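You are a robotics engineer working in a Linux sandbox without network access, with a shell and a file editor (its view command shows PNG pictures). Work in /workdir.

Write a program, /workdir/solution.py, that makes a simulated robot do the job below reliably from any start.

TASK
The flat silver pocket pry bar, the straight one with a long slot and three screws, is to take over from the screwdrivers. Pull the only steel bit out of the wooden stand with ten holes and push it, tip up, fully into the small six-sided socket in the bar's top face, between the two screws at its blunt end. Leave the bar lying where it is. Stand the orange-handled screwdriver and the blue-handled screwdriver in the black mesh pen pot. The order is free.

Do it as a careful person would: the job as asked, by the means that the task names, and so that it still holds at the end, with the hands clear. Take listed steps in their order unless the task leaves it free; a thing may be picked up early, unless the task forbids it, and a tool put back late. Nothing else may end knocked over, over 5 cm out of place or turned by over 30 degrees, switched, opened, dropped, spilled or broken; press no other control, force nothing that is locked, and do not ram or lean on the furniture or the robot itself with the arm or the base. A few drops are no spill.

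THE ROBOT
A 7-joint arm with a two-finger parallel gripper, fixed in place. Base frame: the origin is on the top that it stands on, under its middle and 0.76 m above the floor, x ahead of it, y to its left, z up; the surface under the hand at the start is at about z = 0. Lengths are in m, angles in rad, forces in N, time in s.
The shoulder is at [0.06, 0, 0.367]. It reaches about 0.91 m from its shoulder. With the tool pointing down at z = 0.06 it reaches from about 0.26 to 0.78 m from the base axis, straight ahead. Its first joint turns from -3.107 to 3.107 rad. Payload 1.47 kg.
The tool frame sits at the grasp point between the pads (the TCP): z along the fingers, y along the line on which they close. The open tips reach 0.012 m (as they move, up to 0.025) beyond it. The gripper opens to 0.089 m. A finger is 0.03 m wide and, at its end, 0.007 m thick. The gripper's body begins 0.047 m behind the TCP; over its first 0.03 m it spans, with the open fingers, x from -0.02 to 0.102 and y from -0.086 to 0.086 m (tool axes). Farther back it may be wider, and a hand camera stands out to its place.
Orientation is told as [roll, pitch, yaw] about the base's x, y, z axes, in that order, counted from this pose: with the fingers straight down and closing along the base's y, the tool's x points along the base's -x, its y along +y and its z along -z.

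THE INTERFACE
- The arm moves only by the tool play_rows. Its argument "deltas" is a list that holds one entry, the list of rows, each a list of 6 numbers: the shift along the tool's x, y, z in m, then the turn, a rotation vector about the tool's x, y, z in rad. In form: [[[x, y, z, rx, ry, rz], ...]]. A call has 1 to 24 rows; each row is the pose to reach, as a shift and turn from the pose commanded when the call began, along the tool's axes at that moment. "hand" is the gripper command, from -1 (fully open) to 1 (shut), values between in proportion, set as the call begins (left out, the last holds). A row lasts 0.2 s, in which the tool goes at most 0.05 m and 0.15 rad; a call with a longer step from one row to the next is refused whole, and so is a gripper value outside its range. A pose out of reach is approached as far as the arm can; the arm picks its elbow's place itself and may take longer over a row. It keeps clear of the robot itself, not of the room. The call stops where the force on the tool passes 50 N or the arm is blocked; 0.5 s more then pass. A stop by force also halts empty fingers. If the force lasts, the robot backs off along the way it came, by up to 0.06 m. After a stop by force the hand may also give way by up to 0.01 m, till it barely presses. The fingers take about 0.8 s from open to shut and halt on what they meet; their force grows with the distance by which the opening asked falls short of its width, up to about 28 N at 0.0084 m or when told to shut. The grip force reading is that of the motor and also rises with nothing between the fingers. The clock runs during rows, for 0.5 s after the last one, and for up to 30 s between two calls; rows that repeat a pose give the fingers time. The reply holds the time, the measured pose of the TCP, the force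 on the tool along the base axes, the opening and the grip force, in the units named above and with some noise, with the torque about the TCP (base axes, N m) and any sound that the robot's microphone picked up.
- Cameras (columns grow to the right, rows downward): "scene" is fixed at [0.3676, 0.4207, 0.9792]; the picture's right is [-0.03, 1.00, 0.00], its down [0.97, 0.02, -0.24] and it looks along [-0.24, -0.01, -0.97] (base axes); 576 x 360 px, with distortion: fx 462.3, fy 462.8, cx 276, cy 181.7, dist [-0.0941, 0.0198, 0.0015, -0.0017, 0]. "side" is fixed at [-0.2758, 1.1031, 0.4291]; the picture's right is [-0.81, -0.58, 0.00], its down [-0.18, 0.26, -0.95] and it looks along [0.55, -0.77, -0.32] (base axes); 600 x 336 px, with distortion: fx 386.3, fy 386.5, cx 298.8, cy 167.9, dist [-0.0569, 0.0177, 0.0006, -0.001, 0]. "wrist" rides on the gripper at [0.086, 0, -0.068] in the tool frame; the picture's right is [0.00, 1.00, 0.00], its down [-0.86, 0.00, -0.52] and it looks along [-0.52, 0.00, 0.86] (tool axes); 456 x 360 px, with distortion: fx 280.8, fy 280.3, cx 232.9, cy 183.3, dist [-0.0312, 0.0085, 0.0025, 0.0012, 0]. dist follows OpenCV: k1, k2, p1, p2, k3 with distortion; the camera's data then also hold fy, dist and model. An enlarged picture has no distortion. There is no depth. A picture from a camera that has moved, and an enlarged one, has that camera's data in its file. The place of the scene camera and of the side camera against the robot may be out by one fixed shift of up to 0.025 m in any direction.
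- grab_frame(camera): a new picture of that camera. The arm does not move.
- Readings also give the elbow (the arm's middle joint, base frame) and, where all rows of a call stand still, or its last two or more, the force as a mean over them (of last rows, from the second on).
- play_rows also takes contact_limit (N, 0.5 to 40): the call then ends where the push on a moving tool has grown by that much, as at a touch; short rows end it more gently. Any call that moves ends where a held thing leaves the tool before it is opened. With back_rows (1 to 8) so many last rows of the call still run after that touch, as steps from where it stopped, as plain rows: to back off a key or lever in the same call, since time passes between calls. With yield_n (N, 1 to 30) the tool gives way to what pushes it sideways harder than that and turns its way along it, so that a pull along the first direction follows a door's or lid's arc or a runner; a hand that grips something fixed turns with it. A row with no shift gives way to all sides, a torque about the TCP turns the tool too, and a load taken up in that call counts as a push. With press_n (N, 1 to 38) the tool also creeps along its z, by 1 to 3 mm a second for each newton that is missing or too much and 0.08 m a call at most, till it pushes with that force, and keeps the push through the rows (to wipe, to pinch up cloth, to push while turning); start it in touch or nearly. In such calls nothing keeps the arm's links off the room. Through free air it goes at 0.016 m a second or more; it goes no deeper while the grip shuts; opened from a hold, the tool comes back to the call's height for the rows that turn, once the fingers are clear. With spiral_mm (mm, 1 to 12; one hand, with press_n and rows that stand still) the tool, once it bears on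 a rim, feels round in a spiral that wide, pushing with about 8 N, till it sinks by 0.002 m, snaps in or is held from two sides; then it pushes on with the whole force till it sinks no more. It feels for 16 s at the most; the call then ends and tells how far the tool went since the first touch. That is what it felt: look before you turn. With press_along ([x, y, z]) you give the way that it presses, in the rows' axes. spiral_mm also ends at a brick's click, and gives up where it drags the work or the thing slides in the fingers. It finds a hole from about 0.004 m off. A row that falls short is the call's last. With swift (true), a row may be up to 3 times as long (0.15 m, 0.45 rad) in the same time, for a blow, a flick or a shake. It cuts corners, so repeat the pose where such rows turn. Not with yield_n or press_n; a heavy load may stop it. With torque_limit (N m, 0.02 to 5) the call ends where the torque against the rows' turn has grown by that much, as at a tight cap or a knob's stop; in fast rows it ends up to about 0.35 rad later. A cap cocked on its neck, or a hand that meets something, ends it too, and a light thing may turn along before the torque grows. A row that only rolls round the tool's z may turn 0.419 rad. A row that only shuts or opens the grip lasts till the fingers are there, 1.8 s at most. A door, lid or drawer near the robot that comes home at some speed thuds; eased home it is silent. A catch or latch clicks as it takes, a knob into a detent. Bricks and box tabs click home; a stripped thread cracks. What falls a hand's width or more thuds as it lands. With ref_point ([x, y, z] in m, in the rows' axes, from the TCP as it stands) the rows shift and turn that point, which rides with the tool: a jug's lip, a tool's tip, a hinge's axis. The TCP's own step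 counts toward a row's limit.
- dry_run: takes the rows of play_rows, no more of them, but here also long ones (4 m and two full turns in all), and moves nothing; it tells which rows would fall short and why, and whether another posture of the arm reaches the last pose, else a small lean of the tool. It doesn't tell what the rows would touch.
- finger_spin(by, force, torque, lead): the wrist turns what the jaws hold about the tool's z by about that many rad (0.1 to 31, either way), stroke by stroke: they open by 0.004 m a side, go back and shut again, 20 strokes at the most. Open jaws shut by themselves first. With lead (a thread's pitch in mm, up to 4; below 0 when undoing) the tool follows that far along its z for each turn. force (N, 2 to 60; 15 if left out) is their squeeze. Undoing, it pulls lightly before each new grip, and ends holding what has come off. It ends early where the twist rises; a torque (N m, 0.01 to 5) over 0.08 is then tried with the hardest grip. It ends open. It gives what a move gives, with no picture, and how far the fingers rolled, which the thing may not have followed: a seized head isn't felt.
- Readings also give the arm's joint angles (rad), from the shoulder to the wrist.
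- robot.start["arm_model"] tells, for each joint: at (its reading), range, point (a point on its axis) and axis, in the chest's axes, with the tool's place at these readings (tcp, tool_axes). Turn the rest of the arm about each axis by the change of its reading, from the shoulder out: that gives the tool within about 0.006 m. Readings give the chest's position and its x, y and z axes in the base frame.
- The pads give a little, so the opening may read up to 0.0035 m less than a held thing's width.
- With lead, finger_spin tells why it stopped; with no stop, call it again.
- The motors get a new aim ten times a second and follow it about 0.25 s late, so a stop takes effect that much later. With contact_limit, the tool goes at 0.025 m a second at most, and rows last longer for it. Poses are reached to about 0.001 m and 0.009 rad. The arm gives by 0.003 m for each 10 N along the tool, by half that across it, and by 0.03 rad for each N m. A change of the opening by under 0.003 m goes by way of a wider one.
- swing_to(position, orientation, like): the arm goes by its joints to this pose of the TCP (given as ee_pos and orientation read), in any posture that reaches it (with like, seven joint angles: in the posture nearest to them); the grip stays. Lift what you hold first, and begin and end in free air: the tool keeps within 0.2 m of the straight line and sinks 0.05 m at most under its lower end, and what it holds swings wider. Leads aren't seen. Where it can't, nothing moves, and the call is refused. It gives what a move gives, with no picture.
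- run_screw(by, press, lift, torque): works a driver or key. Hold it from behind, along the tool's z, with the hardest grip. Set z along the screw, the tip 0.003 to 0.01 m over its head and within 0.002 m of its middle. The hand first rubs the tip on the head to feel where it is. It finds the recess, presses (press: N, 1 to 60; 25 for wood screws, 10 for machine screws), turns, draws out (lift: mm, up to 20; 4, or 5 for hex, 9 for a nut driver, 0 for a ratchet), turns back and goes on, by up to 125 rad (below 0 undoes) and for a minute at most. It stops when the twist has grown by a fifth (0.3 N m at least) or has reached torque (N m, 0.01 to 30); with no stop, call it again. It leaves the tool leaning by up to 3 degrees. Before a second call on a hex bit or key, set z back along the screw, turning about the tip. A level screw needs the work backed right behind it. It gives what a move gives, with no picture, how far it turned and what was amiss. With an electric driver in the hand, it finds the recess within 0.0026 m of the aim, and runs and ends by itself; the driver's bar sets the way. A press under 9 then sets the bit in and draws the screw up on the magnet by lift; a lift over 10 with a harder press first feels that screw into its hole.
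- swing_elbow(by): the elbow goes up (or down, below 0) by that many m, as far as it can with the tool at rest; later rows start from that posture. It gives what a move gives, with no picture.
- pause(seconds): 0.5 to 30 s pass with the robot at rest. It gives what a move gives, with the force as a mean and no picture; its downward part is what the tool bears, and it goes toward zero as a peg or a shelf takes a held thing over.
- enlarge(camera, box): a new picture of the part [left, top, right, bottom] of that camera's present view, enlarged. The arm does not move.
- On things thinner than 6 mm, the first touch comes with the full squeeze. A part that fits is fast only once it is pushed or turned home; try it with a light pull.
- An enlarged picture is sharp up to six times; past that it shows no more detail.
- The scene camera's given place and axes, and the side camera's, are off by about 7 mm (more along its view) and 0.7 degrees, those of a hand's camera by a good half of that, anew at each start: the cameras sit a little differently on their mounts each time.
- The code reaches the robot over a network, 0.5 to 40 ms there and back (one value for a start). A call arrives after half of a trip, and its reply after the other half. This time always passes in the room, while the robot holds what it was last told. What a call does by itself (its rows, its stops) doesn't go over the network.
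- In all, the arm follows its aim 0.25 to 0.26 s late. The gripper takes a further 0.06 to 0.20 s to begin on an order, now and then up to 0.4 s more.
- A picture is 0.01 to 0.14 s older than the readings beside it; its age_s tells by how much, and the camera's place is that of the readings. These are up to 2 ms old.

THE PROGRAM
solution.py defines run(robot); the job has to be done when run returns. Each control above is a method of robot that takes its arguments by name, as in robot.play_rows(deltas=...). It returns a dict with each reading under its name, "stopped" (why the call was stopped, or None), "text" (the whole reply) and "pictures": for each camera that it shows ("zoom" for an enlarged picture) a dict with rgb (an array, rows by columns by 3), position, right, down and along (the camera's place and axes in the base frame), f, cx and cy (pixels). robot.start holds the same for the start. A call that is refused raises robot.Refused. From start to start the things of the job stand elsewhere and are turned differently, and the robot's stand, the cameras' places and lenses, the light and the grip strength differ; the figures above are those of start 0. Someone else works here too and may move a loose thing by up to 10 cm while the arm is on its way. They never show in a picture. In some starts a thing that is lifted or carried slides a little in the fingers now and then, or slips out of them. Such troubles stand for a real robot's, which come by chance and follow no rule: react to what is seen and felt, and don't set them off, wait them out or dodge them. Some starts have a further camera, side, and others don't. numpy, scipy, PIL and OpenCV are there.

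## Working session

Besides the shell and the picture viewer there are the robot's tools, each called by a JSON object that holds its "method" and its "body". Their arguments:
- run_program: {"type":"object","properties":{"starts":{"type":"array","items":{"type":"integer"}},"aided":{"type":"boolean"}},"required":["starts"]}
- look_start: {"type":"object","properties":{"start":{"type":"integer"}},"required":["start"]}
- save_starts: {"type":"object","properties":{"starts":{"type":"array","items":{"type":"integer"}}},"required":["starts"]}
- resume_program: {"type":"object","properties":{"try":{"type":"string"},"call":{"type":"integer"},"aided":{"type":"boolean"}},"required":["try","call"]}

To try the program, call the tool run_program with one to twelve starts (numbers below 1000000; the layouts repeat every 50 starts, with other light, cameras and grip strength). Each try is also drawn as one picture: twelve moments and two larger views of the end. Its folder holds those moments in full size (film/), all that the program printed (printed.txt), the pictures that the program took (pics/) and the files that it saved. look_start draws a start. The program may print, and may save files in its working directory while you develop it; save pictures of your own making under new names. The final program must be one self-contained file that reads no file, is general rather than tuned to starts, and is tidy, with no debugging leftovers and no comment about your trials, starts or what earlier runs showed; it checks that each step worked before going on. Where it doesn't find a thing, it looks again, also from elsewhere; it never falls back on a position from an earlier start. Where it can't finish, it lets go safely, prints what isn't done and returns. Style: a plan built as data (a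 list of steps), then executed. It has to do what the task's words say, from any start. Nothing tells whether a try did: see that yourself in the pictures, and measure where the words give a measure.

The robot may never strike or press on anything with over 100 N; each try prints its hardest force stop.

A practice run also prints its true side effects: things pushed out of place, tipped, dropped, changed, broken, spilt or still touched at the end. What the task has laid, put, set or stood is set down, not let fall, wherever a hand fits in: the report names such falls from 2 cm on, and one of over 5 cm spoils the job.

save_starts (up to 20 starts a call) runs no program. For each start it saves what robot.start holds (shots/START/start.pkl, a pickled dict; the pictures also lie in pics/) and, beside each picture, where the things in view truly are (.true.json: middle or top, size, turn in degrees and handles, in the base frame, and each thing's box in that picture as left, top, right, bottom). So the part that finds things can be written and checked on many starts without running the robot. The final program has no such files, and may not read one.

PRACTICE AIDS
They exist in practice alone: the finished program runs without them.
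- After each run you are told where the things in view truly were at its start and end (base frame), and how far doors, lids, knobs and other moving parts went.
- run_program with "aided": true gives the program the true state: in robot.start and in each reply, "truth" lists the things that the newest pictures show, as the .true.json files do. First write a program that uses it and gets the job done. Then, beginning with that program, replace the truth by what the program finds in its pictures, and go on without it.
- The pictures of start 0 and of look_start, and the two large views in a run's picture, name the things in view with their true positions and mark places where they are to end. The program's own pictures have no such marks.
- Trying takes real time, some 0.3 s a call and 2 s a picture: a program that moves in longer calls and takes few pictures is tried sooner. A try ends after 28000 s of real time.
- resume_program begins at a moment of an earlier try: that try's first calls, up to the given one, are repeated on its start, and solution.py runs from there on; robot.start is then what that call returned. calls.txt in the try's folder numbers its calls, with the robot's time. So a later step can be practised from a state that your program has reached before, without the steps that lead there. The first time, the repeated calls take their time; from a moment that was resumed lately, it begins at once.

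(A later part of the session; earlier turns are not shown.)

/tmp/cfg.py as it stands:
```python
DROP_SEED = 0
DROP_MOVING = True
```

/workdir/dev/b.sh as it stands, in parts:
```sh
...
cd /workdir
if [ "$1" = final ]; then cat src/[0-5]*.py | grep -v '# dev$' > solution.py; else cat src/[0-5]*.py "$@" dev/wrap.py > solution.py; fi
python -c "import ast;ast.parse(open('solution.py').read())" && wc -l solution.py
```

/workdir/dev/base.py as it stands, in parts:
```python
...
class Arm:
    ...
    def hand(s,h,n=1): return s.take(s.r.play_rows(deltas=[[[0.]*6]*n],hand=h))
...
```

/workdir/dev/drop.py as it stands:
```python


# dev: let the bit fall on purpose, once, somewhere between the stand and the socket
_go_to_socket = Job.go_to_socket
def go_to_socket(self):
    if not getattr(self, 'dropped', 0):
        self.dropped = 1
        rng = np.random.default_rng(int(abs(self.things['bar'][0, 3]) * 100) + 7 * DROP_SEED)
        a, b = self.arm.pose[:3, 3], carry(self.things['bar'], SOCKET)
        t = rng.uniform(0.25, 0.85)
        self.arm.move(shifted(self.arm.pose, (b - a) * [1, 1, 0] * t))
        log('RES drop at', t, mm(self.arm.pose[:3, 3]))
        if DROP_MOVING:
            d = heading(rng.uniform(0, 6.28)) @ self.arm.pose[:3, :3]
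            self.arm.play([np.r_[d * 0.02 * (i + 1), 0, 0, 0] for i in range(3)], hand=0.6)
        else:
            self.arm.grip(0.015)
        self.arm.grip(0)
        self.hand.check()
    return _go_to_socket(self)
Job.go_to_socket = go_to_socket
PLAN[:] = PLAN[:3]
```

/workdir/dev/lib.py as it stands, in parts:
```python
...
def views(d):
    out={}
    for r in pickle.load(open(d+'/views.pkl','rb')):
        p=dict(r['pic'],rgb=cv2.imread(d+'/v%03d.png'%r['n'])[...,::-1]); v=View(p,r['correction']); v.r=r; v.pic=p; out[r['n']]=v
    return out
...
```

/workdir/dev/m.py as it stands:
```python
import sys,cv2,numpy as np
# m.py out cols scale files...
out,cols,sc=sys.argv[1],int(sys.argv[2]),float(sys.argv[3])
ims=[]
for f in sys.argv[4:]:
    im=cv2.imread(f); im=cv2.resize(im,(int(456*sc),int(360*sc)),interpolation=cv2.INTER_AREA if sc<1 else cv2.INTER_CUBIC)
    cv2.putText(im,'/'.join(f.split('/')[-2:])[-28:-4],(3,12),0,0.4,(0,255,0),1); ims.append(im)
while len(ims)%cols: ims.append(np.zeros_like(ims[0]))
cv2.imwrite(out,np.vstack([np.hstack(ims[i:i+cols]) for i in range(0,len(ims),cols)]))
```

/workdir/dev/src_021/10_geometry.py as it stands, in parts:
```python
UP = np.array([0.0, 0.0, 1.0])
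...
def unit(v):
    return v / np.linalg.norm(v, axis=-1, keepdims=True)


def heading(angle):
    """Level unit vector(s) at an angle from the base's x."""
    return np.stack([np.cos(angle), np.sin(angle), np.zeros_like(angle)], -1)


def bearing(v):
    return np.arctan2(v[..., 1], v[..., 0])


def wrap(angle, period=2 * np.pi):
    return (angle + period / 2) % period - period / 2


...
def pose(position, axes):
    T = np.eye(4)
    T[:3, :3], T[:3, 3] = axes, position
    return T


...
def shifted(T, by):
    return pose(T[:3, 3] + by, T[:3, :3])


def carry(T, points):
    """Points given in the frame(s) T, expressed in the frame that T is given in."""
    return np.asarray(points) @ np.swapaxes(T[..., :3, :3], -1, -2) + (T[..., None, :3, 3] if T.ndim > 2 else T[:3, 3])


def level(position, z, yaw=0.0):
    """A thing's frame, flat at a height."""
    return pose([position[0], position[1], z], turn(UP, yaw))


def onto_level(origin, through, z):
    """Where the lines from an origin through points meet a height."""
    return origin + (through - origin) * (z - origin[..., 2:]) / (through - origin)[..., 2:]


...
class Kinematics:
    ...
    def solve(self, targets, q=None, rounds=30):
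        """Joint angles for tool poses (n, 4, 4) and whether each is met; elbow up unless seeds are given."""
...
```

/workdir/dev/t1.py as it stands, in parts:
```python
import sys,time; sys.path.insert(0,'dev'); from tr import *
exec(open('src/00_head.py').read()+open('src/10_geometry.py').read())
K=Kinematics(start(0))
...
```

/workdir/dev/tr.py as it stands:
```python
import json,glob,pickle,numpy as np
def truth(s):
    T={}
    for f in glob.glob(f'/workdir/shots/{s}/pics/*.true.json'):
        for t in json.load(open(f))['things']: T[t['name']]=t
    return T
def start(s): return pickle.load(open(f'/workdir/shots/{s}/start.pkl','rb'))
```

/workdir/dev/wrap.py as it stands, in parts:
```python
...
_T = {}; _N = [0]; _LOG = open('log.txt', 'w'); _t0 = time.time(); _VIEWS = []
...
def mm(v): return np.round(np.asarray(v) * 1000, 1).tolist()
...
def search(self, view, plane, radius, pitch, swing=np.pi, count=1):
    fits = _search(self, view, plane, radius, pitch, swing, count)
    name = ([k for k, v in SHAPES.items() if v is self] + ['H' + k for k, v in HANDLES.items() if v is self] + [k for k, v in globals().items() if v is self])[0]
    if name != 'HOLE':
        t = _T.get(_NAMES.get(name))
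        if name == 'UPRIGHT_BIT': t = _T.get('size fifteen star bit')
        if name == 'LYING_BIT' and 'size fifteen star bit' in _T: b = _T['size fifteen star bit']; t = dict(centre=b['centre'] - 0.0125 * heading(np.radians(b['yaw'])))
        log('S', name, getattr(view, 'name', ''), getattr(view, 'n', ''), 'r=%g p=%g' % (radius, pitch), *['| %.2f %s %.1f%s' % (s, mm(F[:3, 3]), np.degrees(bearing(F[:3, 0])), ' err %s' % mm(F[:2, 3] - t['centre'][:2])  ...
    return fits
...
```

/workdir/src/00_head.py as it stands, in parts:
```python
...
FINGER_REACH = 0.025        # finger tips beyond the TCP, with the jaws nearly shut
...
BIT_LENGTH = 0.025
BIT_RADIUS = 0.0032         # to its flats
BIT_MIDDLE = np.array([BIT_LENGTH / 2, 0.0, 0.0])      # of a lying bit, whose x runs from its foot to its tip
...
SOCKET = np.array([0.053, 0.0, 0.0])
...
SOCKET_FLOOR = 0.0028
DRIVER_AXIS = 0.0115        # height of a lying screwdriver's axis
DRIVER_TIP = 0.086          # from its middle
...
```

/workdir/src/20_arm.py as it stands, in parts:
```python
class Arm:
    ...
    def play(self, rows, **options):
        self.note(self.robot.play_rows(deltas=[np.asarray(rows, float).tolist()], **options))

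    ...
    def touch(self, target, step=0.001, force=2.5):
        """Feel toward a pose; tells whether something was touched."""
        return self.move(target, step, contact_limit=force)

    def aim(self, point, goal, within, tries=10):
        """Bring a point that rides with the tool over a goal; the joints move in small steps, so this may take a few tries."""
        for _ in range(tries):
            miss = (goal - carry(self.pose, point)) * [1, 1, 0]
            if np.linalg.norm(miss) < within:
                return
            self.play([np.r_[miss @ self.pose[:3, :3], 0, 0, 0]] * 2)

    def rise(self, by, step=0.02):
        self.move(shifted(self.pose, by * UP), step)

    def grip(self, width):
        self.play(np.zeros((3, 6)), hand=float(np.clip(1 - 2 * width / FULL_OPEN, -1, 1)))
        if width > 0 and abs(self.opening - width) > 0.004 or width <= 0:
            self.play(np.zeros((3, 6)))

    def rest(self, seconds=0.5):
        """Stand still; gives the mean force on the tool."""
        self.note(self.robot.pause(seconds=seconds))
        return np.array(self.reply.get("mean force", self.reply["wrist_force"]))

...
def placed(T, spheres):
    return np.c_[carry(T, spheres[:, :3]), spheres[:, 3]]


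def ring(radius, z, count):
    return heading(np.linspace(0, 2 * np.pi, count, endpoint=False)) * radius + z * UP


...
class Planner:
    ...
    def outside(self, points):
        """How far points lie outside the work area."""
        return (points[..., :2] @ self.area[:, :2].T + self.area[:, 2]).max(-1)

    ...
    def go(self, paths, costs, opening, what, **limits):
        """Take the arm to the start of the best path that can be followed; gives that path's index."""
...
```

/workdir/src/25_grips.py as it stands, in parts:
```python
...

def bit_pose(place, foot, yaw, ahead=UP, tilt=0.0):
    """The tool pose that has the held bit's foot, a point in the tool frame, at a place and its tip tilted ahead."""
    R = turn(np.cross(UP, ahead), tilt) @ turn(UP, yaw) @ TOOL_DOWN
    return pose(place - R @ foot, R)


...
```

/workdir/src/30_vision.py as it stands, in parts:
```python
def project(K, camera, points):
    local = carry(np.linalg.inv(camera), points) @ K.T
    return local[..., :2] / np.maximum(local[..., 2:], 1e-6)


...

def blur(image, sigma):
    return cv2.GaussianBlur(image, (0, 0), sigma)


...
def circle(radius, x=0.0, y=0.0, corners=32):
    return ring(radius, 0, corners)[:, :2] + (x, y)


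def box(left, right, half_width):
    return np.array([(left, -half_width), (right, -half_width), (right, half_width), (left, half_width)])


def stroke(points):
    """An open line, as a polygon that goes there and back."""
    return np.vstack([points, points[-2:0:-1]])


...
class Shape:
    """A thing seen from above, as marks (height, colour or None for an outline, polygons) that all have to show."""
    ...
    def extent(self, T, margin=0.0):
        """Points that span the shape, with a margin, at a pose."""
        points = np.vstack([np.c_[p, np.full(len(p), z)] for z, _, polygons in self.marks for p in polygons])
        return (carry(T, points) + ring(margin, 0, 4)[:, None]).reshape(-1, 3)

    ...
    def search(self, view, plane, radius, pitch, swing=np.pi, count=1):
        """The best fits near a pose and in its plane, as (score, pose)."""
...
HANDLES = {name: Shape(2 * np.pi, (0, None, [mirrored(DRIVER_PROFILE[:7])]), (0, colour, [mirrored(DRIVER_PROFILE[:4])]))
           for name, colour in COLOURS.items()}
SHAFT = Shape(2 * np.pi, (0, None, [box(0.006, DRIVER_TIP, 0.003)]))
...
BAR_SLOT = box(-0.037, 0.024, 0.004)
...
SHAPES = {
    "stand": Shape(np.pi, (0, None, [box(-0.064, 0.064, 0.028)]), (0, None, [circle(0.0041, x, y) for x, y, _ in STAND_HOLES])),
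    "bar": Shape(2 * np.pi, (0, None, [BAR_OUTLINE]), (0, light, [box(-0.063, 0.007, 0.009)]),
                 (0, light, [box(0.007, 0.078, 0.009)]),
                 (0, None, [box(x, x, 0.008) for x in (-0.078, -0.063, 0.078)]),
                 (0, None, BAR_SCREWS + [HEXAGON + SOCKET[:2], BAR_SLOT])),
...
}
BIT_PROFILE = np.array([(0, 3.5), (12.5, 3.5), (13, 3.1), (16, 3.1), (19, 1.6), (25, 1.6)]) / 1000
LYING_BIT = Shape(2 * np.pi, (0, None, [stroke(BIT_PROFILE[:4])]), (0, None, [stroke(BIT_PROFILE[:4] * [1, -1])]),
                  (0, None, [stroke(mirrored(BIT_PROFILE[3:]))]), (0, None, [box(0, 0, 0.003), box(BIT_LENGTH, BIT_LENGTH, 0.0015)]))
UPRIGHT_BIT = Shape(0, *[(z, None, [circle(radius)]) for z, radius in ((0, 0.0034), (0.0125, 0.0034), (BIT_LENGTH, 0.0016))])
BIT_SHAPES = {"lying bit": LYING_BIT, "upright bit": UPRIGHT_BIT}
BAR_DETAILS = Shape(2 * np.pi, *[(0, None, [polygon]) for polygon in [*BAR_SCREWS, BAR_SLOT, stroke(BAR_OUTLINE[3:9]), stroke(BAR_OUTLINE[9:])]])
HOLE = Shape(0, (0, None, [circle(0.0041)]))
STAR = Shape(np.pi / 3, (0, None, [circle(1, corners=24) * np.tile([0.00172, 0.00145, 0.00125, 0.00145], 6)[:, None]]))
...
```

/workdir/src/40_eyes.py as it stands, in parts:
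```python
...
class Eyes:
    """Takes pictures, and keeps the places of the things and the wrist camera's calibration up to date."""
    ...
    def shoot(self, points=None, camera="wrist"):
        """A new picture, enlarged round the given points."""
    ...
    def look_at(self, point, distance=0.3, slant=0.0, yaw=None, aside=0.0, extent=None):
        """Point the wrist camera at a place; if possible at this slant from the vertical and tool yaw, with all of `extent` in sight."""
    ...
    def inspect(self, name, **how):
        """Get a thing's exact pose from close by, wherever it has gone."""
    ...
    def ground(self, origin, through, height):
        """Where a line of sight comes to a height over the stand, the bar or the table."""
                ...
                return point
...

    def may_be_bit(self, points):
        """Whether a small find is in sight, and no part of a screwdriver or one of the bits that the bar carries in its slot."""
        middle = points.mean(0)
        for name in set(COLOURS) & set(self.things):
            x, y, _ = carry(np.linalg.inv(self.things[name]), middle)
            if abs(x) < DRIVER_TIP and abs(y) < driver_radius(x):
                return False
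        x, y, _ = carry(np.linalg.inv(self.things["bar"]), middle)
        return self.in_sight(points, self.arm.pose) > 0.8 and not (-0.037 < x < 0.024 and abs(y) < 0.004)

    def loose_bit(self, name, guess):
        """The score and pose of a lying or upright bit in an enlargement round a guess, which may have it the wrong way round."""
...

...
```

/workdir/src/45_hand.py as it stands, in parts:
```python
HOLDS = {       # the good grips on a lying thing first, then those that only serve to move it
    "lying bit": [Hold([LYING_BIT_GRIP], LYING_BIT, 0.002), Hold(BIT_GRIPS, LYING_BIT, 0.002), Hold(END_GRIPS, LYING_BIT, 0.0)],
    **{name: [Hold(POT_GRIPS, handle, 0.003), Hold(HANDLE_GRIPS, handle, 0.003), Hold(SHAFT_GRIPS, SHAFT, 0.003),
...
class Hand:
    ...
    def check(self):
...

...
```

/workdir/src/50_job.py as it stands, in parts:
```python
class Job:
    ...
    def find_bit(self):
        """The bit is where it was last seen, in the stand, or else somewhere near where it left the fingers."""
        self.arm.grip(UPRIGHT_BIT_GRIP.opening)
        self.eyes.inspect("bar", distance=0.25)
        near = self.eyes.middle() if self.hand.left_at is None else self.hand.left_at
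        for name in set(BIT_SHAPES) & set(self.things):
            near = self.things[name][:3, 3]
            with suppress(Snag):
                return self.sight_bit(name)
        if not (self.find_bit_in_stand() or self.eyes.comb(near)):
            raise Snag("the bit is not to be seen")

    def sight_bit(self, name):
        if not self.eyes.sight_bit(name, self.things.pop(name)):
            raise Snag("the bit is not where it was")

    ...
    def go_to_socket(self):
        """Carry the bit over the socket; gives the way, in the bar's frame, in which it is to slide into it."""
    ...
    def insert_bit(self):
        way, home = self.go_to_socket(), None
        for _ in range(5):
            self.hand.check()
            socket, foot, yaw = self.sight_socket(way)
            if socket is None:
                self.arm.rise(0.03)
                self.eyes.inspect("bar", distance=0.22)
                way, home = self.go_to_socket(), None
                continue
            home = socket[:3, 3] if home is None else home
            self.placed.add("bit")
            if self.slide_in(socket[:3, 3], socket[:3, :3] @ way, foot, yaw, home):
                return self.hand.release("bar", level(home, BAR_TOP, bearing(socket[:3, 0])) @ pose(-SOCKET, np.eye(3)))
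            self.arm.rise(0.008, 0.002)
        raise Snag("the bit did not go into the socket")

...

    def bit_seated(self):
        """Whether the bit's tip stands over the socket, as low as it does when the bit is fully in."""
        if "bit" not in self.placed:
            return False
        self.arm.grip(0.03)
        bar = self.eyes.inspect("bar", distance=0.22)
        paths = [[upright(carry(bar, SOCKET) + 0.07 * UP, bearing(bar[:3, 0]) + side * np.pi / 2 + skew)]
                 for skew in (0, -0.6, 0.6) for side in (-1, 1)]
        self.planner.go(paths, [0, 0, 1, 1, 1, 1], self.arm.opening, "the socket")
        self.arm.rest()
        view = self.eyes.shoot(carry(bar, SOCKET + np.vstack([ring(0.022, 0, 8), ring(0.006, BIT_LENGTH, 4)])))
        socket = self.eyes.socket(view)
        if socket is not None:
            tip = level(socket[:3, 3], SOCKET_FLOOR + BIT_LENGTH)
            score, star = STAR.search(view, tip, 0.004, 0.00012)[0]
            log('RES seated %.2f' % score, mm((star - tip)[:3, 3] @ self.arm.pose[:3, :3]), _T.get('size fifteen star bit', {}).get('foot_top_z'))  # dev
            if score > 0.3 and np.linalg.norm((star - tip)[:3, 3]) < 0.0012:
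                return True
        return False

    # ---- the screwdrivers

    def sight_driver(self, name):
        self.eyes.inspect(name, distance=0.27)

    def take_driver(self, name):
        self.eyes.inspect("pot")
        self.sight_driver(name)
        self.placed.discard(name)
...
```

```bash
cd /workdir; for s in 9 12 0; do echo == $s; grep -E 'RES sight|SNAG' runs/025_start$s/log.txt | sed -e "s/'name': 'size fifteen star bit', //; s/'size': [^]]*], //; s/, 'foot_top.*//" | cut -c1-160 | sed -n "$((s==9?5:1)),$((s==0?6:12))p"; done; grep -B9 -m1 'did not get' runs/025_start12/log.txt | cut -c1-150; d=runs/025_start; python dev/m.py /tmp/a.png 5 0.6 ${d}4/v04{0,1}.png ${d}4/v0{42,58,59}.png ${d}9/v03{0,3,5,6}.png ${d}4/v052.png
```

```text
== 9
 179s #39 RES sight lying bit 0.45 0.38 [1.7, -0.8, 0.0] [305.7, 278.6, 22.2] {'centre': [0.408, 0.298, 0.013], 'yaw': -43.0, 'tilt': 90
 189s #40 SNAG the fingers did not get the lying bit
 212s #44 RES sight lying bit 0.43 0.45 [-1.7, 0.0, 0.0] [301.3, 284.3, 22.2] {'centre': [0.408, 0.298, 0.013], 'yaw': -43.0, 'tilt': 90
 221s #45 SNAG the fingers did not get the lying bit
 243s #49 RES sight lying bit 0.44 0.43 [-1.9, 0.2, 0.0] [301.0, 284.2, 22.2] {'centre': [0.408, 0.298, 0.013], 'yaw': -43.0, 'tilt': 90
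 252s #50 SNAG the fingers did not get the lying bit
 276s #54 RES sight lying bit 0.42 0.43 [-1.8, 0.3, 0.0] [301.4, 283.9, 22.2] {'centre': [0.408, 0.298, 0.013], 'yaw': -43.0, 'tilt': 90
 281s #55 SNAG the lying bit is not where it was
== 12
  96s #21 SNAG the upright bit slipped out of the fingers
 152s #34 RES sight lying bit 0.44 0.51 [-6.2, 1.1, 0.0] [225.9, 465.5, 22.2] {'centre': [0.254, 0.462, 0.003], 'yaw': -75.0, 'tilt': 0
 160s #35 RES sight lying bit 0.44 0.51 [-5.7, -1.2, 0.0] [226.5, 463.2, 22.2] {'centre': [0.254, 0.462, 0.003], 'yaw': -75.0, 'tilt': 0
 160s #35 RES sight lying bit 0.44 0.44 [0.6, -2.3, 0.0] [226.5, 463.2, 22.2] {'centre': [0.254, 0.462, 0.003], 'yaw': -75.0, 'tilt': 0
 171s #36 SNAG the fingers did not get the lying bit
 201s #43 RES sight lying bit 0.42 0.39 [-0.1, -1.4, 0.0] [225.3, 463.5, 22.2] {'centre': [0.254, 0.462, 0.003], 'yaw': -75.0, 'tilt': 0
 212s #44 SNAG the fingers did not get the lying bit
 240s #51 RES sight lying bit 0.40 0.42 [0.2, -1.7, 0.0] [225.3, 463.4, 22.2] {'centre': [0.254, 0.462, 0.003], 'yaw': -75.0, 'tilt': 0
 245s #52 SNAG the lying bit is not where it was
 277s #59 RES sight lying bit 0.41 0.41 [0.2, -1.2, 0.0] [225.4, 463.5, 22.2] {'centre': [0.254, 0.462, 0.003], 'yaw': -75.0, 'tilt': 0
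 283s #60 SNAG the lying bit is not where it was
 312s #67 RES sight lying bit 0.41 0.41 [0.6, -1.6, 0.0] [225.6, 463.4, 22.2] {'centre': [0.254, 0.462, 0.003], 'yaw': -75.0, 'tilt': 0
== 0
 103s #24 SNAG the upright bit slipped out of the fingers
 167s #40 RES sight lying bit 0.37 0.37 [0.3, 32.6, 0.0] [108.3, 453.1, 22.2] {'centre': [0.185, 0.558, 0.003], 'yaw': -117.0, 'tilt': 0
 174s #41 RES sight lying bit 0.35 0.37 [-1.8, 31.9, 0.0] [106.2, 452.4, 22.2] {'centre': [0.185, 0.558, 0.003], 'yaw': -117.0, 'tilt': 0
 174s #41 RES sight lying bit 0.35 0.37 [-2.1, -0.7, 0.0] [106.2, 452.4, 22.2] {'centre': [0.185, 0.558, 0.003], 'yaw': -117.0, 'tilt': 0
 186s #43 RES sight lying bit 0.39 0.37 [1.5, 0.4, 0.0] [108.6, 348.4, 22.2] {'centre': [0.185, 0.558, 0.003], 'yaw': -117.0, 'tilt': 0
 187s #43 SNAG no clear way to the lying bit
 163s #35    swing_to {} t=115.8 [226.5, 481.3, 104.5] w=14.0 F [1.5, 0.1, 0.2] 
 163s #35    pause {} t=116.9 [226.9, 481.2, 104.3] w=14.0 F [0.25, 0.17, -0.08] 
 166s #36 S LYING_BIT wrist 36 r=0.006 p=0.0007 | 0.47 [230.5, 467.7, 22.2] -88.6 err [-20.2, -6.4]
 167s #36    play_rows {'contact_limit': 4.0} t=119.9 [226.5, 462.9, 50.3] w=14.0 F [-0.4, -0.5, 0.4] 
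 168s #36    play_rows {'hand': 0.7303370786516854} t=121.1 [226.3, 462.8, 50.2] w=12.3 F [-0.25, 0.27, -0.12] 
 169s #36    play_rows {'contact_limit': 2.5} t=123.9 [226.6, 462.9, 45.5] w=12.3 F [-0.1, -0.2, -0.5] stopped in row 11: the force on the tool change
 170s #36    play_rows {} t=124.6 [226.6, 462.8, 45.5] w=12.3 F [0.2, -1.0, 0.0] 
 170s #36    play_rows {'hand': 1.0} t=126.0 [226.6, 462.8, 45.4] w=0.0 F [0.0, -0.13, 0.28] 
 171s #36    play_rows {} t=127.1 [226.6, 462.8, 45.4] w=0.0 F [-0.05, -0.02, 0.12] 
 171s #36 SNAG the fingers did not get the lying bit
```

View /tmp/a.png

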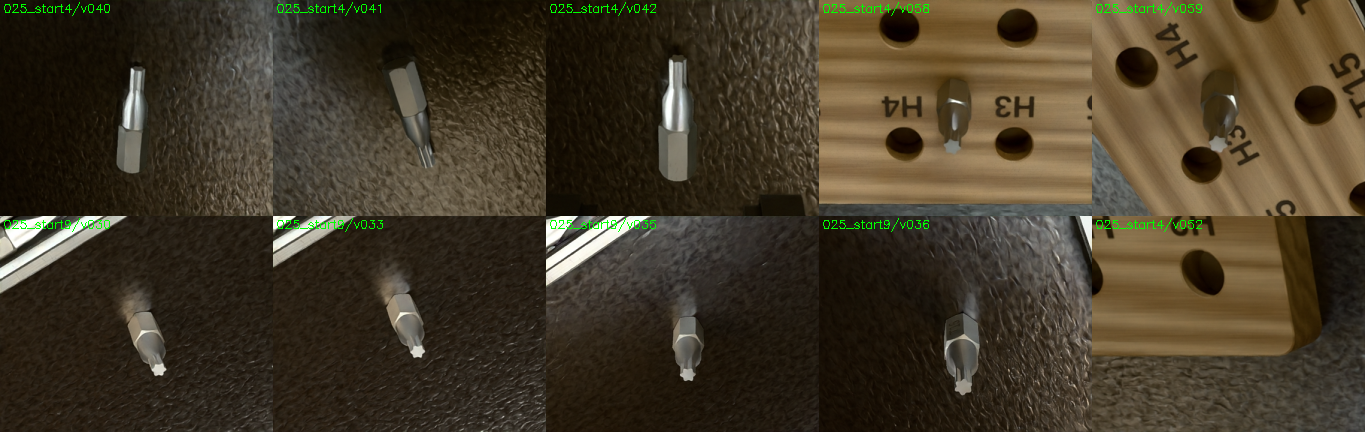

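```bash
cd /workdir; cat > dev/t20.py <<'E'
from lib import *
B='size fifteen star bit'
def load():
    out=[]
    for d in sorted(glob.glob('runs/02[3-9]_*')+glob.glob('runs/03*')):
        last=None
        for n,v in views(d).items():
            for t in v.r['truth'] or []:
                if t['name']==B: last=t
            if v.r['caller'] in('comb','loose_bit','sight_lying_bit') and last:
                v.d,v.n,v.t=d[5:],n,last; v.wide=v.K[0,0]<400
                v.up=last['foot_top_z'][1]-last['foot_top_z'][0]>0.02
                c=np.array(last['centre']); a=np.radians(last['yaw'])
                v.T=level(c,c[2]-0.0125,a) if v.up else level(c-0.0125*heading(a),c[2],a)
                uv=project(v.K,v.camera,c); v.has=bool(np.all(np.abs(uv/v.size-0.5)<(0.47 if v.wide else 0.3)))
                v.mid=onto_level(v.camera[:3,3],carry(v.camera,np.linalg.inv(v.K)@np.r_[v.size/2,1]),0.0032)
                out.append(v)
    return out
P=BIT_PROFILE
def lying(kind):
    if kind==0: return LYING_BIT
    ends=[box(0,0,0.003)],[box(BIT_LENGTH,BIT_LENGTH,0.0015)]
    m=[[stroke(P[a:b]*[1,s])] for a,b in((0,2),(3,5),(4,6)) for s in(1,-1)]
    if kind==1: return Shape(2*np.pi,*[(0,None,p) for p in m+list(ends)])
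    if kind==2: return Shape(2*np.pi,*[(0,None,p) for p in m[:4]+[m[4]+m[5]]+[ends[0]+ends[1]]])
    if kind==3: return Shape(2*np.pi,*[(0,None,p) for p in m+[ends[0],ends[1],[box(0.0127,0.0127,0.0025)]]])
if __name__=='__main__':
    V=[v for v in load() if not v.wide]
    pos=[v for v in V if v.has and not v.up]; neg=[v for v in V if not v.has][::3]
    print(len(pos),len(neg))
    def along(v): d=unit(v.T[:3,3]-v.camera[:3,3]); return abs(d@v.T[:3,0]/d[2])
    pos.sort(key=along); print('along',[round(along(v),2) for v in pos])
    for kind,pitch in((0,0.0003),(0,0.0005),(1,0.0003),(1,0.0005),(2,0.0005),(3,0.0005)):
        S=lying(kind)
        p=[S.search(v,v.T,0.003,pitch,0.1)[0][0] for v in pos]
        n=[]
        for v in neg:
            e=Eyes.__new__(Eyes); e.things=v.r['things']; g=e.ground(v.camera[:3,3],v.mid,BIT_RADIUS)
            n.append(S.search(v,level(g,g[2]),0.02,pitch)[0][0])
        print(kind,pitch,'pos',np.round(p,2).tolist(),'\n   neg',np.round(sorted(n)[::-1][:10],2).tolist())
E
time python dev/t20.py
```

```text
10 23
along [np.float64(0.04), np.float64(0.16), np.float64(0.16), np.float64(0.21), np.float64(0.22), np.float64(0.26), np.float64(0.33), np.float64(0.35), np.float64(0.42), np.float64(0.55)]
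0 0.0003 pos [0.68, 0.66, 0.7, 0.32, 0.55, 0.66, 0.37, 0.44, 0.62, 0.28] 
   neg [0.48, 0.45, 0.44, 0.43, 0.42, 0.41, 0.41, 0.4, 0.4, 0.4]
0 0.0005 pos [0.79, 0.56, 0.73, 0.31, 0.52, 0.63, 0.38, 0.54, 0.55, 0.42] 
   neg [0.48, 0.47, 0.47, 0.47, 0.46, 0.46, 0.45, 0.45, 0.44, 0.43]
1 0.0003 pos [0.66, 0.71, 0.69, 0.25, 0.51, 0.67, 0.26, 0.47, 0.66, 0.3] 
   neg [0.39, 0.37, 0.35, 0.35, 0.35, 0.34, 0.34, 0.34, 0.33, 0.33]
1 0.0005 pos [0.78, 0.64, 0.71, 0.24, 0.5, 0.65, 0.31, 0.6, 0.59, 0.43] 
   neg [0.38, 0.38, 0.38, 0.38, 0.38, 0.37, 0.37, 0.35, 0.34, 0.33]
2 0.0005 pos [0.83, 0.62, 0.71, 0.34, 0.63, 0.63, 0.36, 0.58, 0.62, 0.51] 
   neg [0.48, 0.47, 0.46, 0.46, 0.46, 0.46, 0.46, 0.46, 0.45, 0.44]
3 0.0005 pos [0.52, 0.43, 0.47, 0.18, 0.35, 0.44, 0.23, 0.41, 0.41, 0.3] 
   neg [0.34, 0.33, 0.32, 0.32, 0.31, 0.31, 0.31, 0.31, 0.3, 0.3]
real	5m54.322s
user	5m50.759s
sys	0m0.947s
```

```bash
cd /workdir; cat > dev/t21.py <<'E'
from t20 import *
V=load()
def eyes(v):
    e=Eyes.__new__(Eyes); e.things=v.r['things']; return e
def upright(v,g):
    g=eyes(v).ground(v.camera[:3,3],g,0.0)
    s,T=UPRIGHT_BIT.search(v,level(g,g[2]),0.007,0.0003)[0]
    s2,T2=STAR.search(v,shifted(T,BIT_LENGTH*UP),0.0015,0.00012)[0]
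    return s,s2,T2
for v in V:
    if not v.wide and v.has and v.up:
        s,s2,T=upright(v,v.T[:3,3]); print(v.d,v.n,'%.2f %.2f'%(s,s2),mm(T[:2,3]-v.T[:2,3]),'%.0f'%np.degrees(wrap(bearing(T[:3,0])-bearing(v.T[:3,0]),np.pi/3)))
n=np.array([upright(v,v.mid)[:2] for v in V if not v.wide and not (v.has and v.up)])
print('neg',len(n),np.sort(n[:,0])[::-1][:6].round(2),np.sort(n[:,1])[::-1][:6].round(2),np.sort(np.sqrt(n.prod(1)))[::-1][:6].round(2))
S=lying(1)
for v in V:
    if v.wide and v.has:
        t=time.time(); sh=UPRIGHT_BIT if v.up else S
        c=v.mid.copy(); fits=sh.search(v,level(c,0 if v.up else BIT_RADIUS),0.17,0.0007,count=8)
        g=onto_level(v.camera[:3,3],v.T[:3,3],0 if v.up else BIT_RADIUS)
        print(v.d,v.n,'up' if v.up else 'ly','off %.2f'%np.linalg.norm(g-c),' '.join('%.2f%s'%(s,'*'*int(np.linalg.norm(T[:3,3]-g)<0.006)) for s,T in fits),'%.0fs'%(time.time()-t))
E
time python dev/t21.py
```

```text
025_start4 58 0.34 0.69 [-0.1, 0.3] -4
025_start4 59 0.25 0.64 [0.0, 0.6] -4
025_start4 60 0.29 0.48 [-0.2, 0.5] -4
025_start9 30 0.44 0.73 [-0.2, 0.6] -3
025_start9 31 0.43 0.73 [-0.2, 0.6] -4
025_start9 33 0.44 0.74 [-0.2, 0.6] -3
025_start9 34 0.43 0.74 [-0.2, 0.6] -3
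025_start9 35 0.36 0.71 [0.1, 0.7] -3
025_start9 36 0.39 0.65 [-0.3, 0.0] -4
025_start9 37 0.17 0.67 [0.7, 0.2] -3
neg 78 [0.38 0.37 0.36 0.26 0.25 0.25] [0.31 0.29 0.28 0.28 0.28 0.27] [0.32 0.31 0.3  0.24 0.23 0.22]
024_start7 30 ly off 0.04 0.71* 0.38 0.33 0.32 0.32 0.31 0.30 0.30 9s
024_start7 42 ly off 0.08 0.40* 0.33 0.33 0.33 0.31 0.29 0.29 0.25 9s
024_start7 55 ly off 0.11 0.55* 0.42 0.37 0.36 0.35 0.34 0.32 0.32 9s
025_start0 32 ly off 0.10 0.43* 0.43 0.40 0.38 0.38 0.37 0.36 0.35 9s
025_start12 29 ly off 0.10 0.46 0.44 0.42 0.39 0.38 0.38 0.37 0.36 10s
025_start4 35 ly off 0.09 0.67* 0.45 0.42 0.41 0.40 0.37 0.34 0.34 10s
025_start4 50 ly off 0.08 0.71* 0.44 0.43 0.38 0.35 0.34 0.32 0.31 11s
025_start4 68 up off 0.02 0.29 0.28 0.28 0.23 0.20 0.19 0.18 0.16 0s
025_start9 29 up off 0.06 0.46* 0.46* 0.33 0.28 0.23 0.23 0.22 0.22 0s
real	1m17.326s
user	1m16.826s
sys	0m0.661s
```

```bash
cd /workdir; cat > /tmp/t.py <<'E'
import sys; sys.path.insert(0,'dev')
from t20 import *
ims=[]
for v in load():
    if v.wide and (v.d,v.n) in(('025_start12',29),('025_start0',32),('025_start4',68)):
        im=v.pic['rgb'][...,::-1].copy(); u=project(v.K,v.camera,v.T[:3,3]); cv2.circle(im,tuple(u.astype(int).tolist()),32,(0,255,0),1); ims.append(im)
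cv2.imwrite('/tmp/a.png',np.hstack(ims))
E
python /tmp/t.py
```

```text
(no output)
```

View /tmp/a.png

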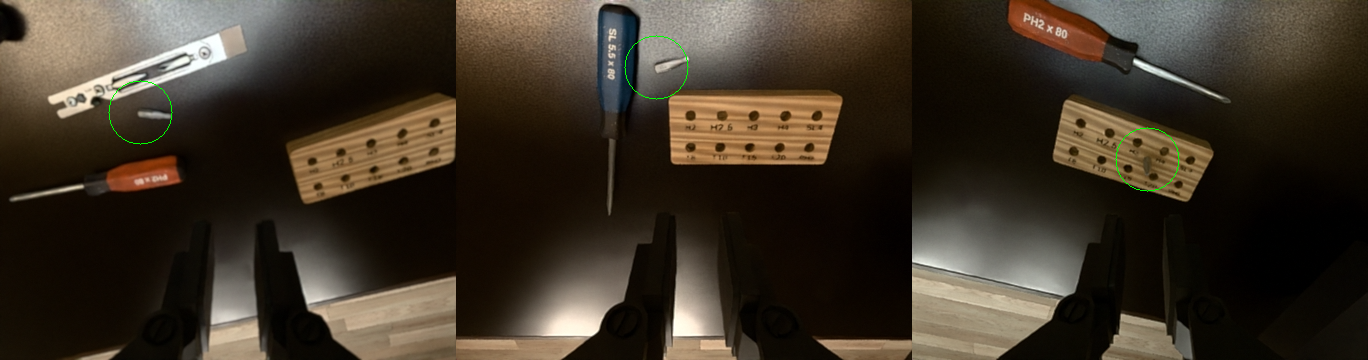

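```bash
cd /workdir; cat > dev/ed.py <<'E'
def sub(f,a,b,cnt=1):
    f='/workdir/'+f; s=open(f).read(); assert a in s,(f,a); open(f,'w').write(s.replace(a,b,cnt))
def between(f,a,b,new):
    f='/workdir/'+f; s=open(f).read(); i=s.index(a); j=s.index(b,i) if b else len(s); open(f,'w').write(s[:i]+new+s[j:])
E
python - <<'E'
import sys; sys.path.insert(0,'dev')
from ed import *
f='src/30_vision.py'
sub(f,'''

def blur(''','''
    def cover(self, *bodies):
        """Where in the picture the convex bodies are that sets of points span."""
        mask = np.zeros(self.rgb.shape[:2], np.uint8)
        for points in bodies:
            corners = np.clip(project(self.K, self.camera, points), -5000, 5000)
            cv2.fillConvexPoly(mask, cv2.convexHull(np.rint(corners).astype(np.int32)), 1)
        return mask > 0

    def specks(self, values, count, least):
        """Points on the lines of sight through the most marked small peaks of values over the picture."""
        disc = cv2.getStructuringElement(cv2.MORPH_ELLIPSE, (17, 17))
        peaks, points = blur(cv2.morphologyEx(blur(values, 1), cv2.MORPH_TOPHAT, disc), 3), []
        while len(points) < count and peaks.max() > least:
            _, _, _, pixel = cv2.minMaxLoc(peaks)
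            log('speck %.2f' % peaks.max(), pixel)  # dev
            points.append(carry(self.camera, np.linalg.solve(self.K, [*pixel, 1])))
            cv2.circle(peaks, pixel, 20, 0, -1)
        return points


def blur(''')
between(f,'LYING_BIT = ','UPRIGHT_BIT = ','''LYING_BIT = Shape(2 * np.pi, (0, None, [box(0, 0, 0.003)]), (0, None, [box(BIT_LENGTH, BIT_LENGTH, 0.0015)]),
                  *[(0, None, [stroke(BIT_PROFILE[i:i + 2] * [1, side])]) for i in (0, 2, 3) for side in (1, -1)])
''')
sub(f,'(12.5, 3.5), (13, 3.1), (16, 3.1)','(12.5, 3.5), (16, 3.1)')
sub(f,'BIT_SHAPES = {"lying bit": LYING_BIT, "upright bit": UPRIGHT_BIT}\n','')
f='src/40_eyes.py'
between(f,'    def may_be_bit(',None,'''    def loose_bit(self, place):
        """What is most like the bit in an enlargement round a place: its score, whether it lies or stands, and its pose."""
        view = self.shoot(place + ring(0.025, 0, 4))
        axis, foot = (self.ground(view.camera[:3, 3], place, height) for height in (BIT_RADIUS, 0.0))
        _, lying = LYING_BIT.search(view, level(axis, axis[2]), 0.018, 0.0005)[0]
        clear, lying = LYING_BIT.search(view, lying, 0.001, 0.0004, 0.05)[0]
        x, y, _ = carry(np.linalg.inv(self.things["bar"]) @ lying, BIT_MIDDLE)
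        if BAR_SLOT[0, 0] < x < BAR_SLOT[1, 0] and abs(y) < BAR_SLOT[2, 1]:     # the bar carries bits of its own
            clear = 0.0
        tips = [STAR.search(view, shifted(T, BIT_LENGTH * UP), 0.0015, 0.00012)[0]
                for _, T in UPRIGHT_BIT.search(view, level(foot, foot[2]), 0.018, 0.0003, count=3)]
        finds = [(clear, "lying bit", lying)] + [(score, "upright bit", shifted(tip, -BIT_LENGTH * UP)) for score, tip in tips]
        best = max(finds, key=lambda find: find[0]); t = _T.get('size fifteen star bit', {})  # dev
        log('RES loose %.2f' % best[0], best[1], mm(middle_of(*best[1:])), 'true', t.get('centre'), t.get('foot_top_z'))  # dev
        return max(finds, key=lambda find: find[0])

    def sight_bit(self, place, yaw=0.0):
        """Look closely for the loose bit from up to four sides; notes its pose once two views agree on it."""
        earlier = []
        for side in np.array([0.5, -0.5, 0, 1]) * np.pi:
            self.look_at(place, 0.17, 0.3, yaw + side, extent=place + ring(0.015, 0, 6))
            score, name, fit = self.loose_bit(place)
            for other_score, other_name, other in earlier:
                if name == other_name and score + other_score > 0.85 and np.linalg.norm((fit - other)[:3, 3]) < 0.0025:
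                    self.things[name] = pose((fit + other)[:3, 3] / 2, (fit if score > other_score else other)[:3, :3])
                    return True
            earlier.append((score, name, fit))
            if len(earlier) > 1 and max(find[0] for find in earlier) < 0.3:
                break
        return False

    def specks(self):
        """Places in view where something small and light lies on the bare table, or something grey on the stand."""
        view, parts = self.shoot(), []
        for name, T in self.things.items():
            shapes = [HANDLES[name], SHAFT] if name in HANDLES else [SHAPES[name]] if name in SHAPES else []
            parts += [np.vstack([top, top * [1, 1, 0]]) for top in (shape.extent(T, 0.003) for shape in shapes)]
        red, _, blue = cv2.split(view.rgb)
        points = view.specks(np.sqrt(blue) * ~view.cover(*parts), 4, 0.7)
        wood = view.cover(SHAPES["stand"].extent(self.things["stand"]))
        if wood.any():
            grey = np.maximum(blue - red * np.median(blue[wood] / (red[wood] + 1)), 0)
            points += view.specks(wood * grey / (np.median(red[wood]) + 1), 1, 0.05)
        places = [self.ground(view.camera[:3, 3], point, BIT_RADIUS) for point in points]
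        return [place for place in places if np.linalg.norm(place - view.camera[:3, 3]) < 0.4]

    def comb(self, near):
        """Search the table for the loose bit, beginning near a place; notes its pose if it is found."""
        grid = near * [1, 1, 0] + np.array([(x, y, 0) for x, y in product(np.arange(-3, 4) * 0.14, repeat=2)])
        tiles = sorted(grid[self.planner.outside(grid) < 0.1], key=lambda tile: np.linalg.norm(tile - near))
        for i, tile in enumerate([tiles[0], *tiles]):
            with suppress(Snag):
                self.look_at(tile, 0.25, 0.1, bearing(-self.arm.pose[:3, 0]) + (2.5 if i == 1 else 0))
                places = self.specks() + [self.ground(near + UP, near, BIT_RADIUS)] * (i < 2)
                finds = sorted(map(self.loose_bit, places), key=lambda find: -find[0])
                if any(score > 0.28 and self.sight_bit(middle_of(name, T), bearing(T[:3, 0])) for score, name, T in finds[:2]):
                    return True
        return False
''')
sub('src/25_grips.py','''def bit_pose(''','''def middle_of(name, T):
    """The middle of the bit, lying or upright at a pose."""
    return carry(T, BIT_MIDDLE if name == "lying bit" else BIT_LENGTH / 2 * UP)


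def bit_pose(''')
f='src/50_job.py'
sub(f,'''        for name in set(BIT_SHAPES) & set(self.things):
''','''        for name in {"lying bit", "upright bit"} & set(self.things):
''')
sub(f,'''        if not self.eyes.sight_bit(name, self.things.pop(name)):
''','''        guess = self.things.pop(name)
        if not self.eyes.sight_bit(middle_of(name, guess), bearing(guess[:3, 0])) or name not in self.things:
''')
sub('dev/wrap.py',"if name != 'HOLE':","if name not in ('HOLE', 'UPRIGHT_BIT') and radius != 0.001:")
E
cat > dev/t22.py <<'E'
from t20 import *
import lib
def log(*a): print(*a,end=' | ')
lib.log=log
for v in load():
    if v.wide and v.has:
        e=Eyes.__new__(Eyes); e.things=v.r['things']; e.shoot=lambda:v
        print(v.d,v.n,end=' '); P=e.specks(); print([int(1000*np.linalg.norm(p-v.t['centre'])) for p in P])
E
python dev/t22.py
```

```text
024_start7 30 speck 5.08 (0, 320) | speck 5.01 (184, 173) | speck 2.35 (266, 233) | speck 2.27 (208, 108) | speck 0.10 (151, 331) | [243, 1, 93, 61, 151]
024_start7 42 speck 4.91 (0, 325) | speck 4.50 (125, 201) | speck 2.87 (265, 235) | speck 2.37 (0, 136) | speck 0.08 (127, 333) | [191, 3, 130, 122, 125]
024_start7 55 speck 5.19 (260, 28) | speck 2.89 (42, 359) | speck 2.12 (307, 359) | speck 1.89 (306, 324) | [1, 384, 318, 277]
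025_start0 32 speck 5.72 (88, 359) | speck 5.28 (112, 353) | speck 3.92 (6, 0) | speck 3.87 (157, 115) | speck 0.06 (447, 156) | [118, 1, 240]
025_start12 29 speck 6.95 (371, 343) | speck 5.10 (173, 0) | speck 3.84 (455, 343) | speck 2.84 (211, 65) | speck 0.06 (264, 105) | [47, 4, 47]
025_start4 35 speck 6.23 (88, 352) | speck 5.81 (110, 0) | speck 5.04 (56, 359) | speck 4.56 (318, 0) | speck 0.07 (455, 54) | [76, 143, 222]
025_start4 50 speck 8.82 (188, 147) | speck 6.08 (455, 359) | speck 4.94 (21, 344) | speck 3.79 (312, 143) | speck 0.05 (57, 62) | [116, 5, 211]
025_start4 68 speck 6.20 (155, 0) | speck 3.37 (270, 331) | speck 2.82 (211, 315) | speck 2.69 (256, 309) | speck 0.09 (204, 122) | [130, 43]
025_start9 29 speck 4.38 (280, 147) | speck 3.89 (66, 329) | speck 3.77 (13, 304) | speck 3.50 (33, 346) | [9]
```

```bash
cd /workdir; cat > /tmp/t.py <<'E'
import sys; sys.path.insert(0,'dev')
from t20 import *
import lib
lib.log=lambda *a:0
top=[];bot=[]
for v in load():
    if v.wide and (v.d,v.n) in(('025_start4',35),('025_start4',50),('025_start4',68)):
        e=Eyes.__new__(Eyes); e.things=v.r['things']; e.shoot=lambda:v
        got=[]; v.specks=lambda val,c,l: got.append(val) or []
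        e.specks(); im=v.pic['rgb'][...,::-1].copy(); u=project(v.K,v.camera,v.T[:3,3]); cv2.circle(im,tuple(u.astype(int).tolist()),32,(0,255,0),1); top.append(im)
        bot.append(np.clip(np.dstack([got[0]*16,got[0]*16+got[1]*600,got[0]*16]),0,255).astype(np.uint8))
cv2.imwrite('/tmp/a.png',cv2.resize(np.vstack([np.hstack(top),np.hstack(bot)]),None,fx=0.8,fy=0.8,interpolation=cv2.INTER_AREA))
E
python /tmp/t.py
```

```text
(no output)
```

View /tmp/a.png

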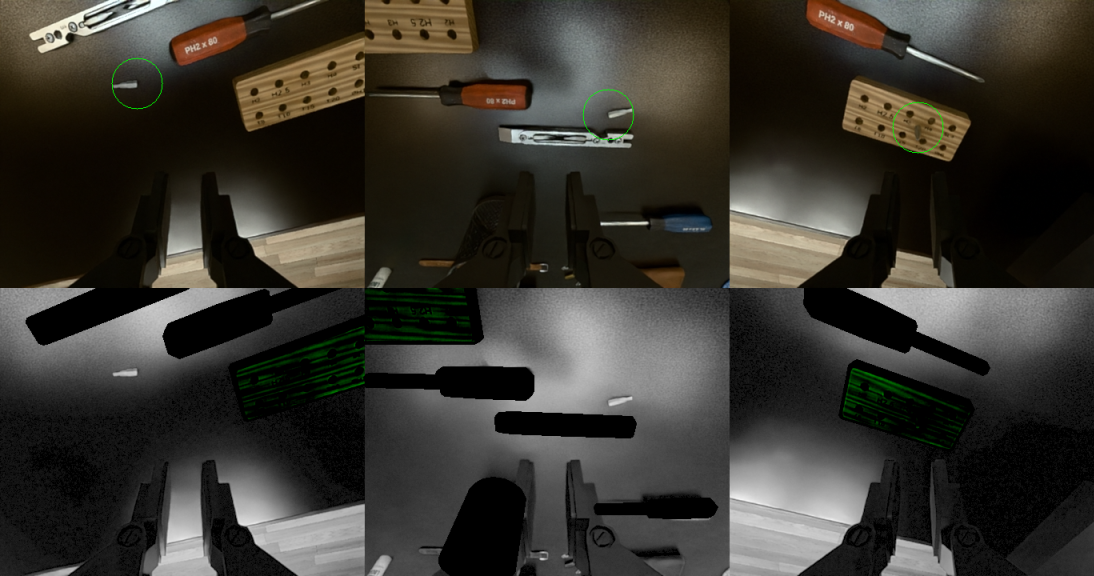

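```bash
cd /workdir; python - <<'E'
import sys; sys.path.insert(0,'dev')
from ed import *
between('src/30_vision.py','    def specks(','\n\ndef blur(','''    def specks(self, where, count):
        """Points on the lines of sight through the most marked small light spots in a part of the picture."""
        level, disc = blur(np.sqrt(self.rgb[..., 2]), 1), cv2.getStructuringElement(cv2.MORPH_ELLIPSE, (17, 17))
        around = cv2.dilate(cv2.erode(np.where(where, level, level.max()), disc) * where, disc)
        peaks, points = blur((level - around) * where, 3), []
        while len(points) < count and peaks.max() > 0.9:
            pixel = cv2.minMaxLoc(peaks)[3]
            log('speck %.2f' % peaks.max(), pixel)  # dev
            points.append(carry(self.camera, np.linalg.solve(self.K, [*pixel, 1])))
            cv2.circle(peaks, pixel, 20, 0, -1)
        return points
''')
between('src/40_eyes.py','    def specks(',None,'''    def specks(self, centre):
        """Places round a centre where a new picture shows something small and light on the bare table."""
        view, parts = self.shoot(), []
        for name, T in self.things.items():
            shapes = [HANDLES[name], SHAFT] if name in HANDLES else [SHAPES[name]] if name in SHAPES else []
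            parts += [np.vstack([top, top * [1, 1, 0]]) for top in (shape.extent(T, 0.003) for shape in shapes)]
        table = view.cover(centre + ring(0.16, 0, 16)) & ~view.cover(*parts)
        return [onto_level(view.camera[:3, 3], point, BIT_RADIUS) for point in view.specks(table, 3)]

    def comb(self, near):
        """Search the table and the tops of the stand and the bar for the loose bit, nearer places first; notes its pose."""
        grid = near * [1, 1, 0] + np.array([(x, y, 0) for x, y in product(np.arange(-3, 4) * 0.14, repeat=2)])
        stops = [(tile, []) for tile in [near * [1, 1, 0], *grid[self.planner.outside(grid) < 0.1]]]
        for name, across in (("stand", (-0.014, 0.014)), ("bar", (0.0,))):
            places = carry(self.things[name], [(x, y, BIT_RADIUS) for x in (-0.05, -0.017, 0.017, 0.05) for y in across])
            stops.append((places.mean(0), list(places)))
        stops.sort(key=lambda stop: np.linalg.norm(stop[0] - near) + 0.05 * bool(stop[1]))
        for i, (centre, places) in enumerate(stops):
            with suppress(Snag):
                self.look_at(centre, 0.2 if places else 0.25, 0.2, bearing(-self.arm.pose[:3, 0]) + (2.5 if i == 1 else 0))
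                finds = sorted(map(self.loose_bit, places or self.specks(centre)), key=lambda find: -find[0])
                if any(score > 0.28 and self.sight_bit(middle_of(name, T), bearing(T[:3, 0])) for score, name, T in finds[:2]):
                    return True
        return False
''')
sub('dev/t22.py','e.specks()','e.specks(v.mid)')
E
python dev/t22.py
```

```text
024_start7 30 speck 5.01 (184, 173) | speck 2.41 (179, 114) | speck 2.26 (207, 108) | [1, 52, 61]
024_start7 42 speck 4.50 (125, 201) | speck 1.39 (279, 315) | speck 1.34 (264, 241) | [3, 186, 131]
024_start7 55 speck 5.19 (260, 28) | speck 1.48 (259, 48) | speck 1.32 (291, 261) | [1, 13, 206]
025_start0 32 speck 3.87 (157, 115) | speck 1.31 (282, 249) | speck 1.27 (88, 194) | [1, 190, 109]
025_start12 29 speck 2.84 (211, 65) | speck 1.19 (191, 239) | [4, 176]
025_start4 35 speck 4.47 (164, 106) | speck 2.49 (144, 107) | speck 1.78 (276, 241) | [6, 10, 187]
025_start4 50 speck 3.79 (312, 143) | speck 1.94 (332, 138) | speck 1.16 (201, 94) | [5, 11, 109]
025_start4 68 speck 1.72 (254, 280) | speck 1.71 (253, 259) | [177, 141]
025_start9 29 speck 4.38 (280, 147) | speck 1.96 (211, 272) | speck 1.81 (211, 251) | [9, 174, 143]
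```

```bash
cd /workdir; python - <<'E'
import sys; sys.path.insert(0,'dev')
from ed import *
f='src/30_vision.py'
sub(f,'cv2.circle(peaks, pixel, 20, 0, -1)','cv2.circle(peaks, pixel, 26, 0, -1)')
between(f,'LYING_BIT = ','UPRIGHT_BIT = ','''BIT_SIDES = Shape(2 * np.pi, *[(0, None, [stroke(BIT_PROFILE[i:i + 2] * [1, side])]) for i in (0, 2, 3) for side in (1, -1)])
LYING_BIT = Shape(2 * np.pi, *BIT_SIDES.marks, (0, None, [box(0, 0, 0.003)]), (0, None, [box(BIT_LENGTH, BIT_LENGTH, 0.0015)]))
''')
sub('src/45_hand.py','LYING_BIT, 0.','BIT_SIDES, 0.',3)
f='src/50_job.py'
sub(f,'''            self.placed.add("bit")
            if self.slide_in''','''            if self.slide_in''')
sub(f,'''        way, home = self.go_to_socket(), None
        for _ in range(5):
            self.hand.check()
''','''        way, home = self.go_to_socket(), None
        self.hand.check()
        self.placed.add("bit")
        for _ in range(5):
            self.hand.check()
''')
between(f,'    def bit_seated','    # ---- the screwdrivers','''    def bit_offset(self):
        """How far the bit's tip is seen, at a slant, from where it is when the bit is fully in the socket."""
        self.arm.grip(0.03)
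        bar = self.eyes.inspect("bar", distance=0.22)
        paths = [[upright(carry(bar, SOCKET) + 0.07 * UP, bearing(bar[:3, 0]) + side * np.pi / 2 + skew)]
                 for skew in (0, -0.6, 0.6) for side in (-1, 1)]
        self.planner.go(paths, [0, 0, 1, 1, 1, 1], self.arm.opening, "the socket")
        self.arm.rest()
        view = self.eyes.shoot(carry(bar, SOCKET + np.vstack([ring(0.022, 0, 8), ring(0.006, BIT_LENGTH, 4)])))
        socket = self.eyes.socket(view)
        if socket is None:
            return np.inf
        tip = level(socket[:3, 3], SOCKET_FLOOR + BIT_LENGTH)
        score, star = STAR.search(view, tip, 0.005, 0.00012)[0]
        log('RES seated %.2f' % score, mm((star - tip)[:3, 3] @ self.arm.pose[:3, :3]), _T.get('size fifteen star bit', {}).get('foot_top_z'))  # dev
        return np.linalg.norm((star - tip)[:3, 3]) if score > 0.35 else np.inf

    def press_bit(self):
        """Push on the bit's tip with a finger tip, from above the socket."""
        finger, mouth = np.array([0, 0.004, FINGER_REACH]), carry(self.things["bar"], SOCKET)
        self.arm.grip(0)
        self.arm.aim(finger, mouth, 0.001)
        if self.arm.touch(shifted(self.arm.pose, (0.024 - carry(self.arm.pose, finger)[2]) * UP), 0.002):
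            self.arm.play(np.zeros((8, 6)), press_n=12)
        self.arm.rise(0.04, 0.008)

    def bit_seated(self):
        """Whether the bit is fully in the socket; one that stands proud is first pushed home."""
        offset = self.bit_offset() if "bit" in self.placed else np.inf
        if SEATED < offset < 0.006:
            self.press_bit()
            offset = self.bit_offset()
        return offset <= SEATED

''')
sub('src/00_head.py','DRIVER_AXIS =','''SEATED = 0.001              # how far a seated bit's tip may be seen from its place
DRIVER_AXIS =''')
E
dev/b.sh /tmp/cfg.py dev/drop.py
cat > dev/g.sh <<'E'
#!/bin/bash
# g.sh run pattern [width]
for d in /workdir/runs/$1*; do echo "== $(basename $d)"; grep -E "$2" $d/log.txt | sed -e "s/ wrist [0-9]* / /; s/p=0.000[0-9]* //; s/{'name.*//" | cut -c1-${3:-130}; done
E
chmod +x dev/g.sh
```

```text
1485 solution.py
```

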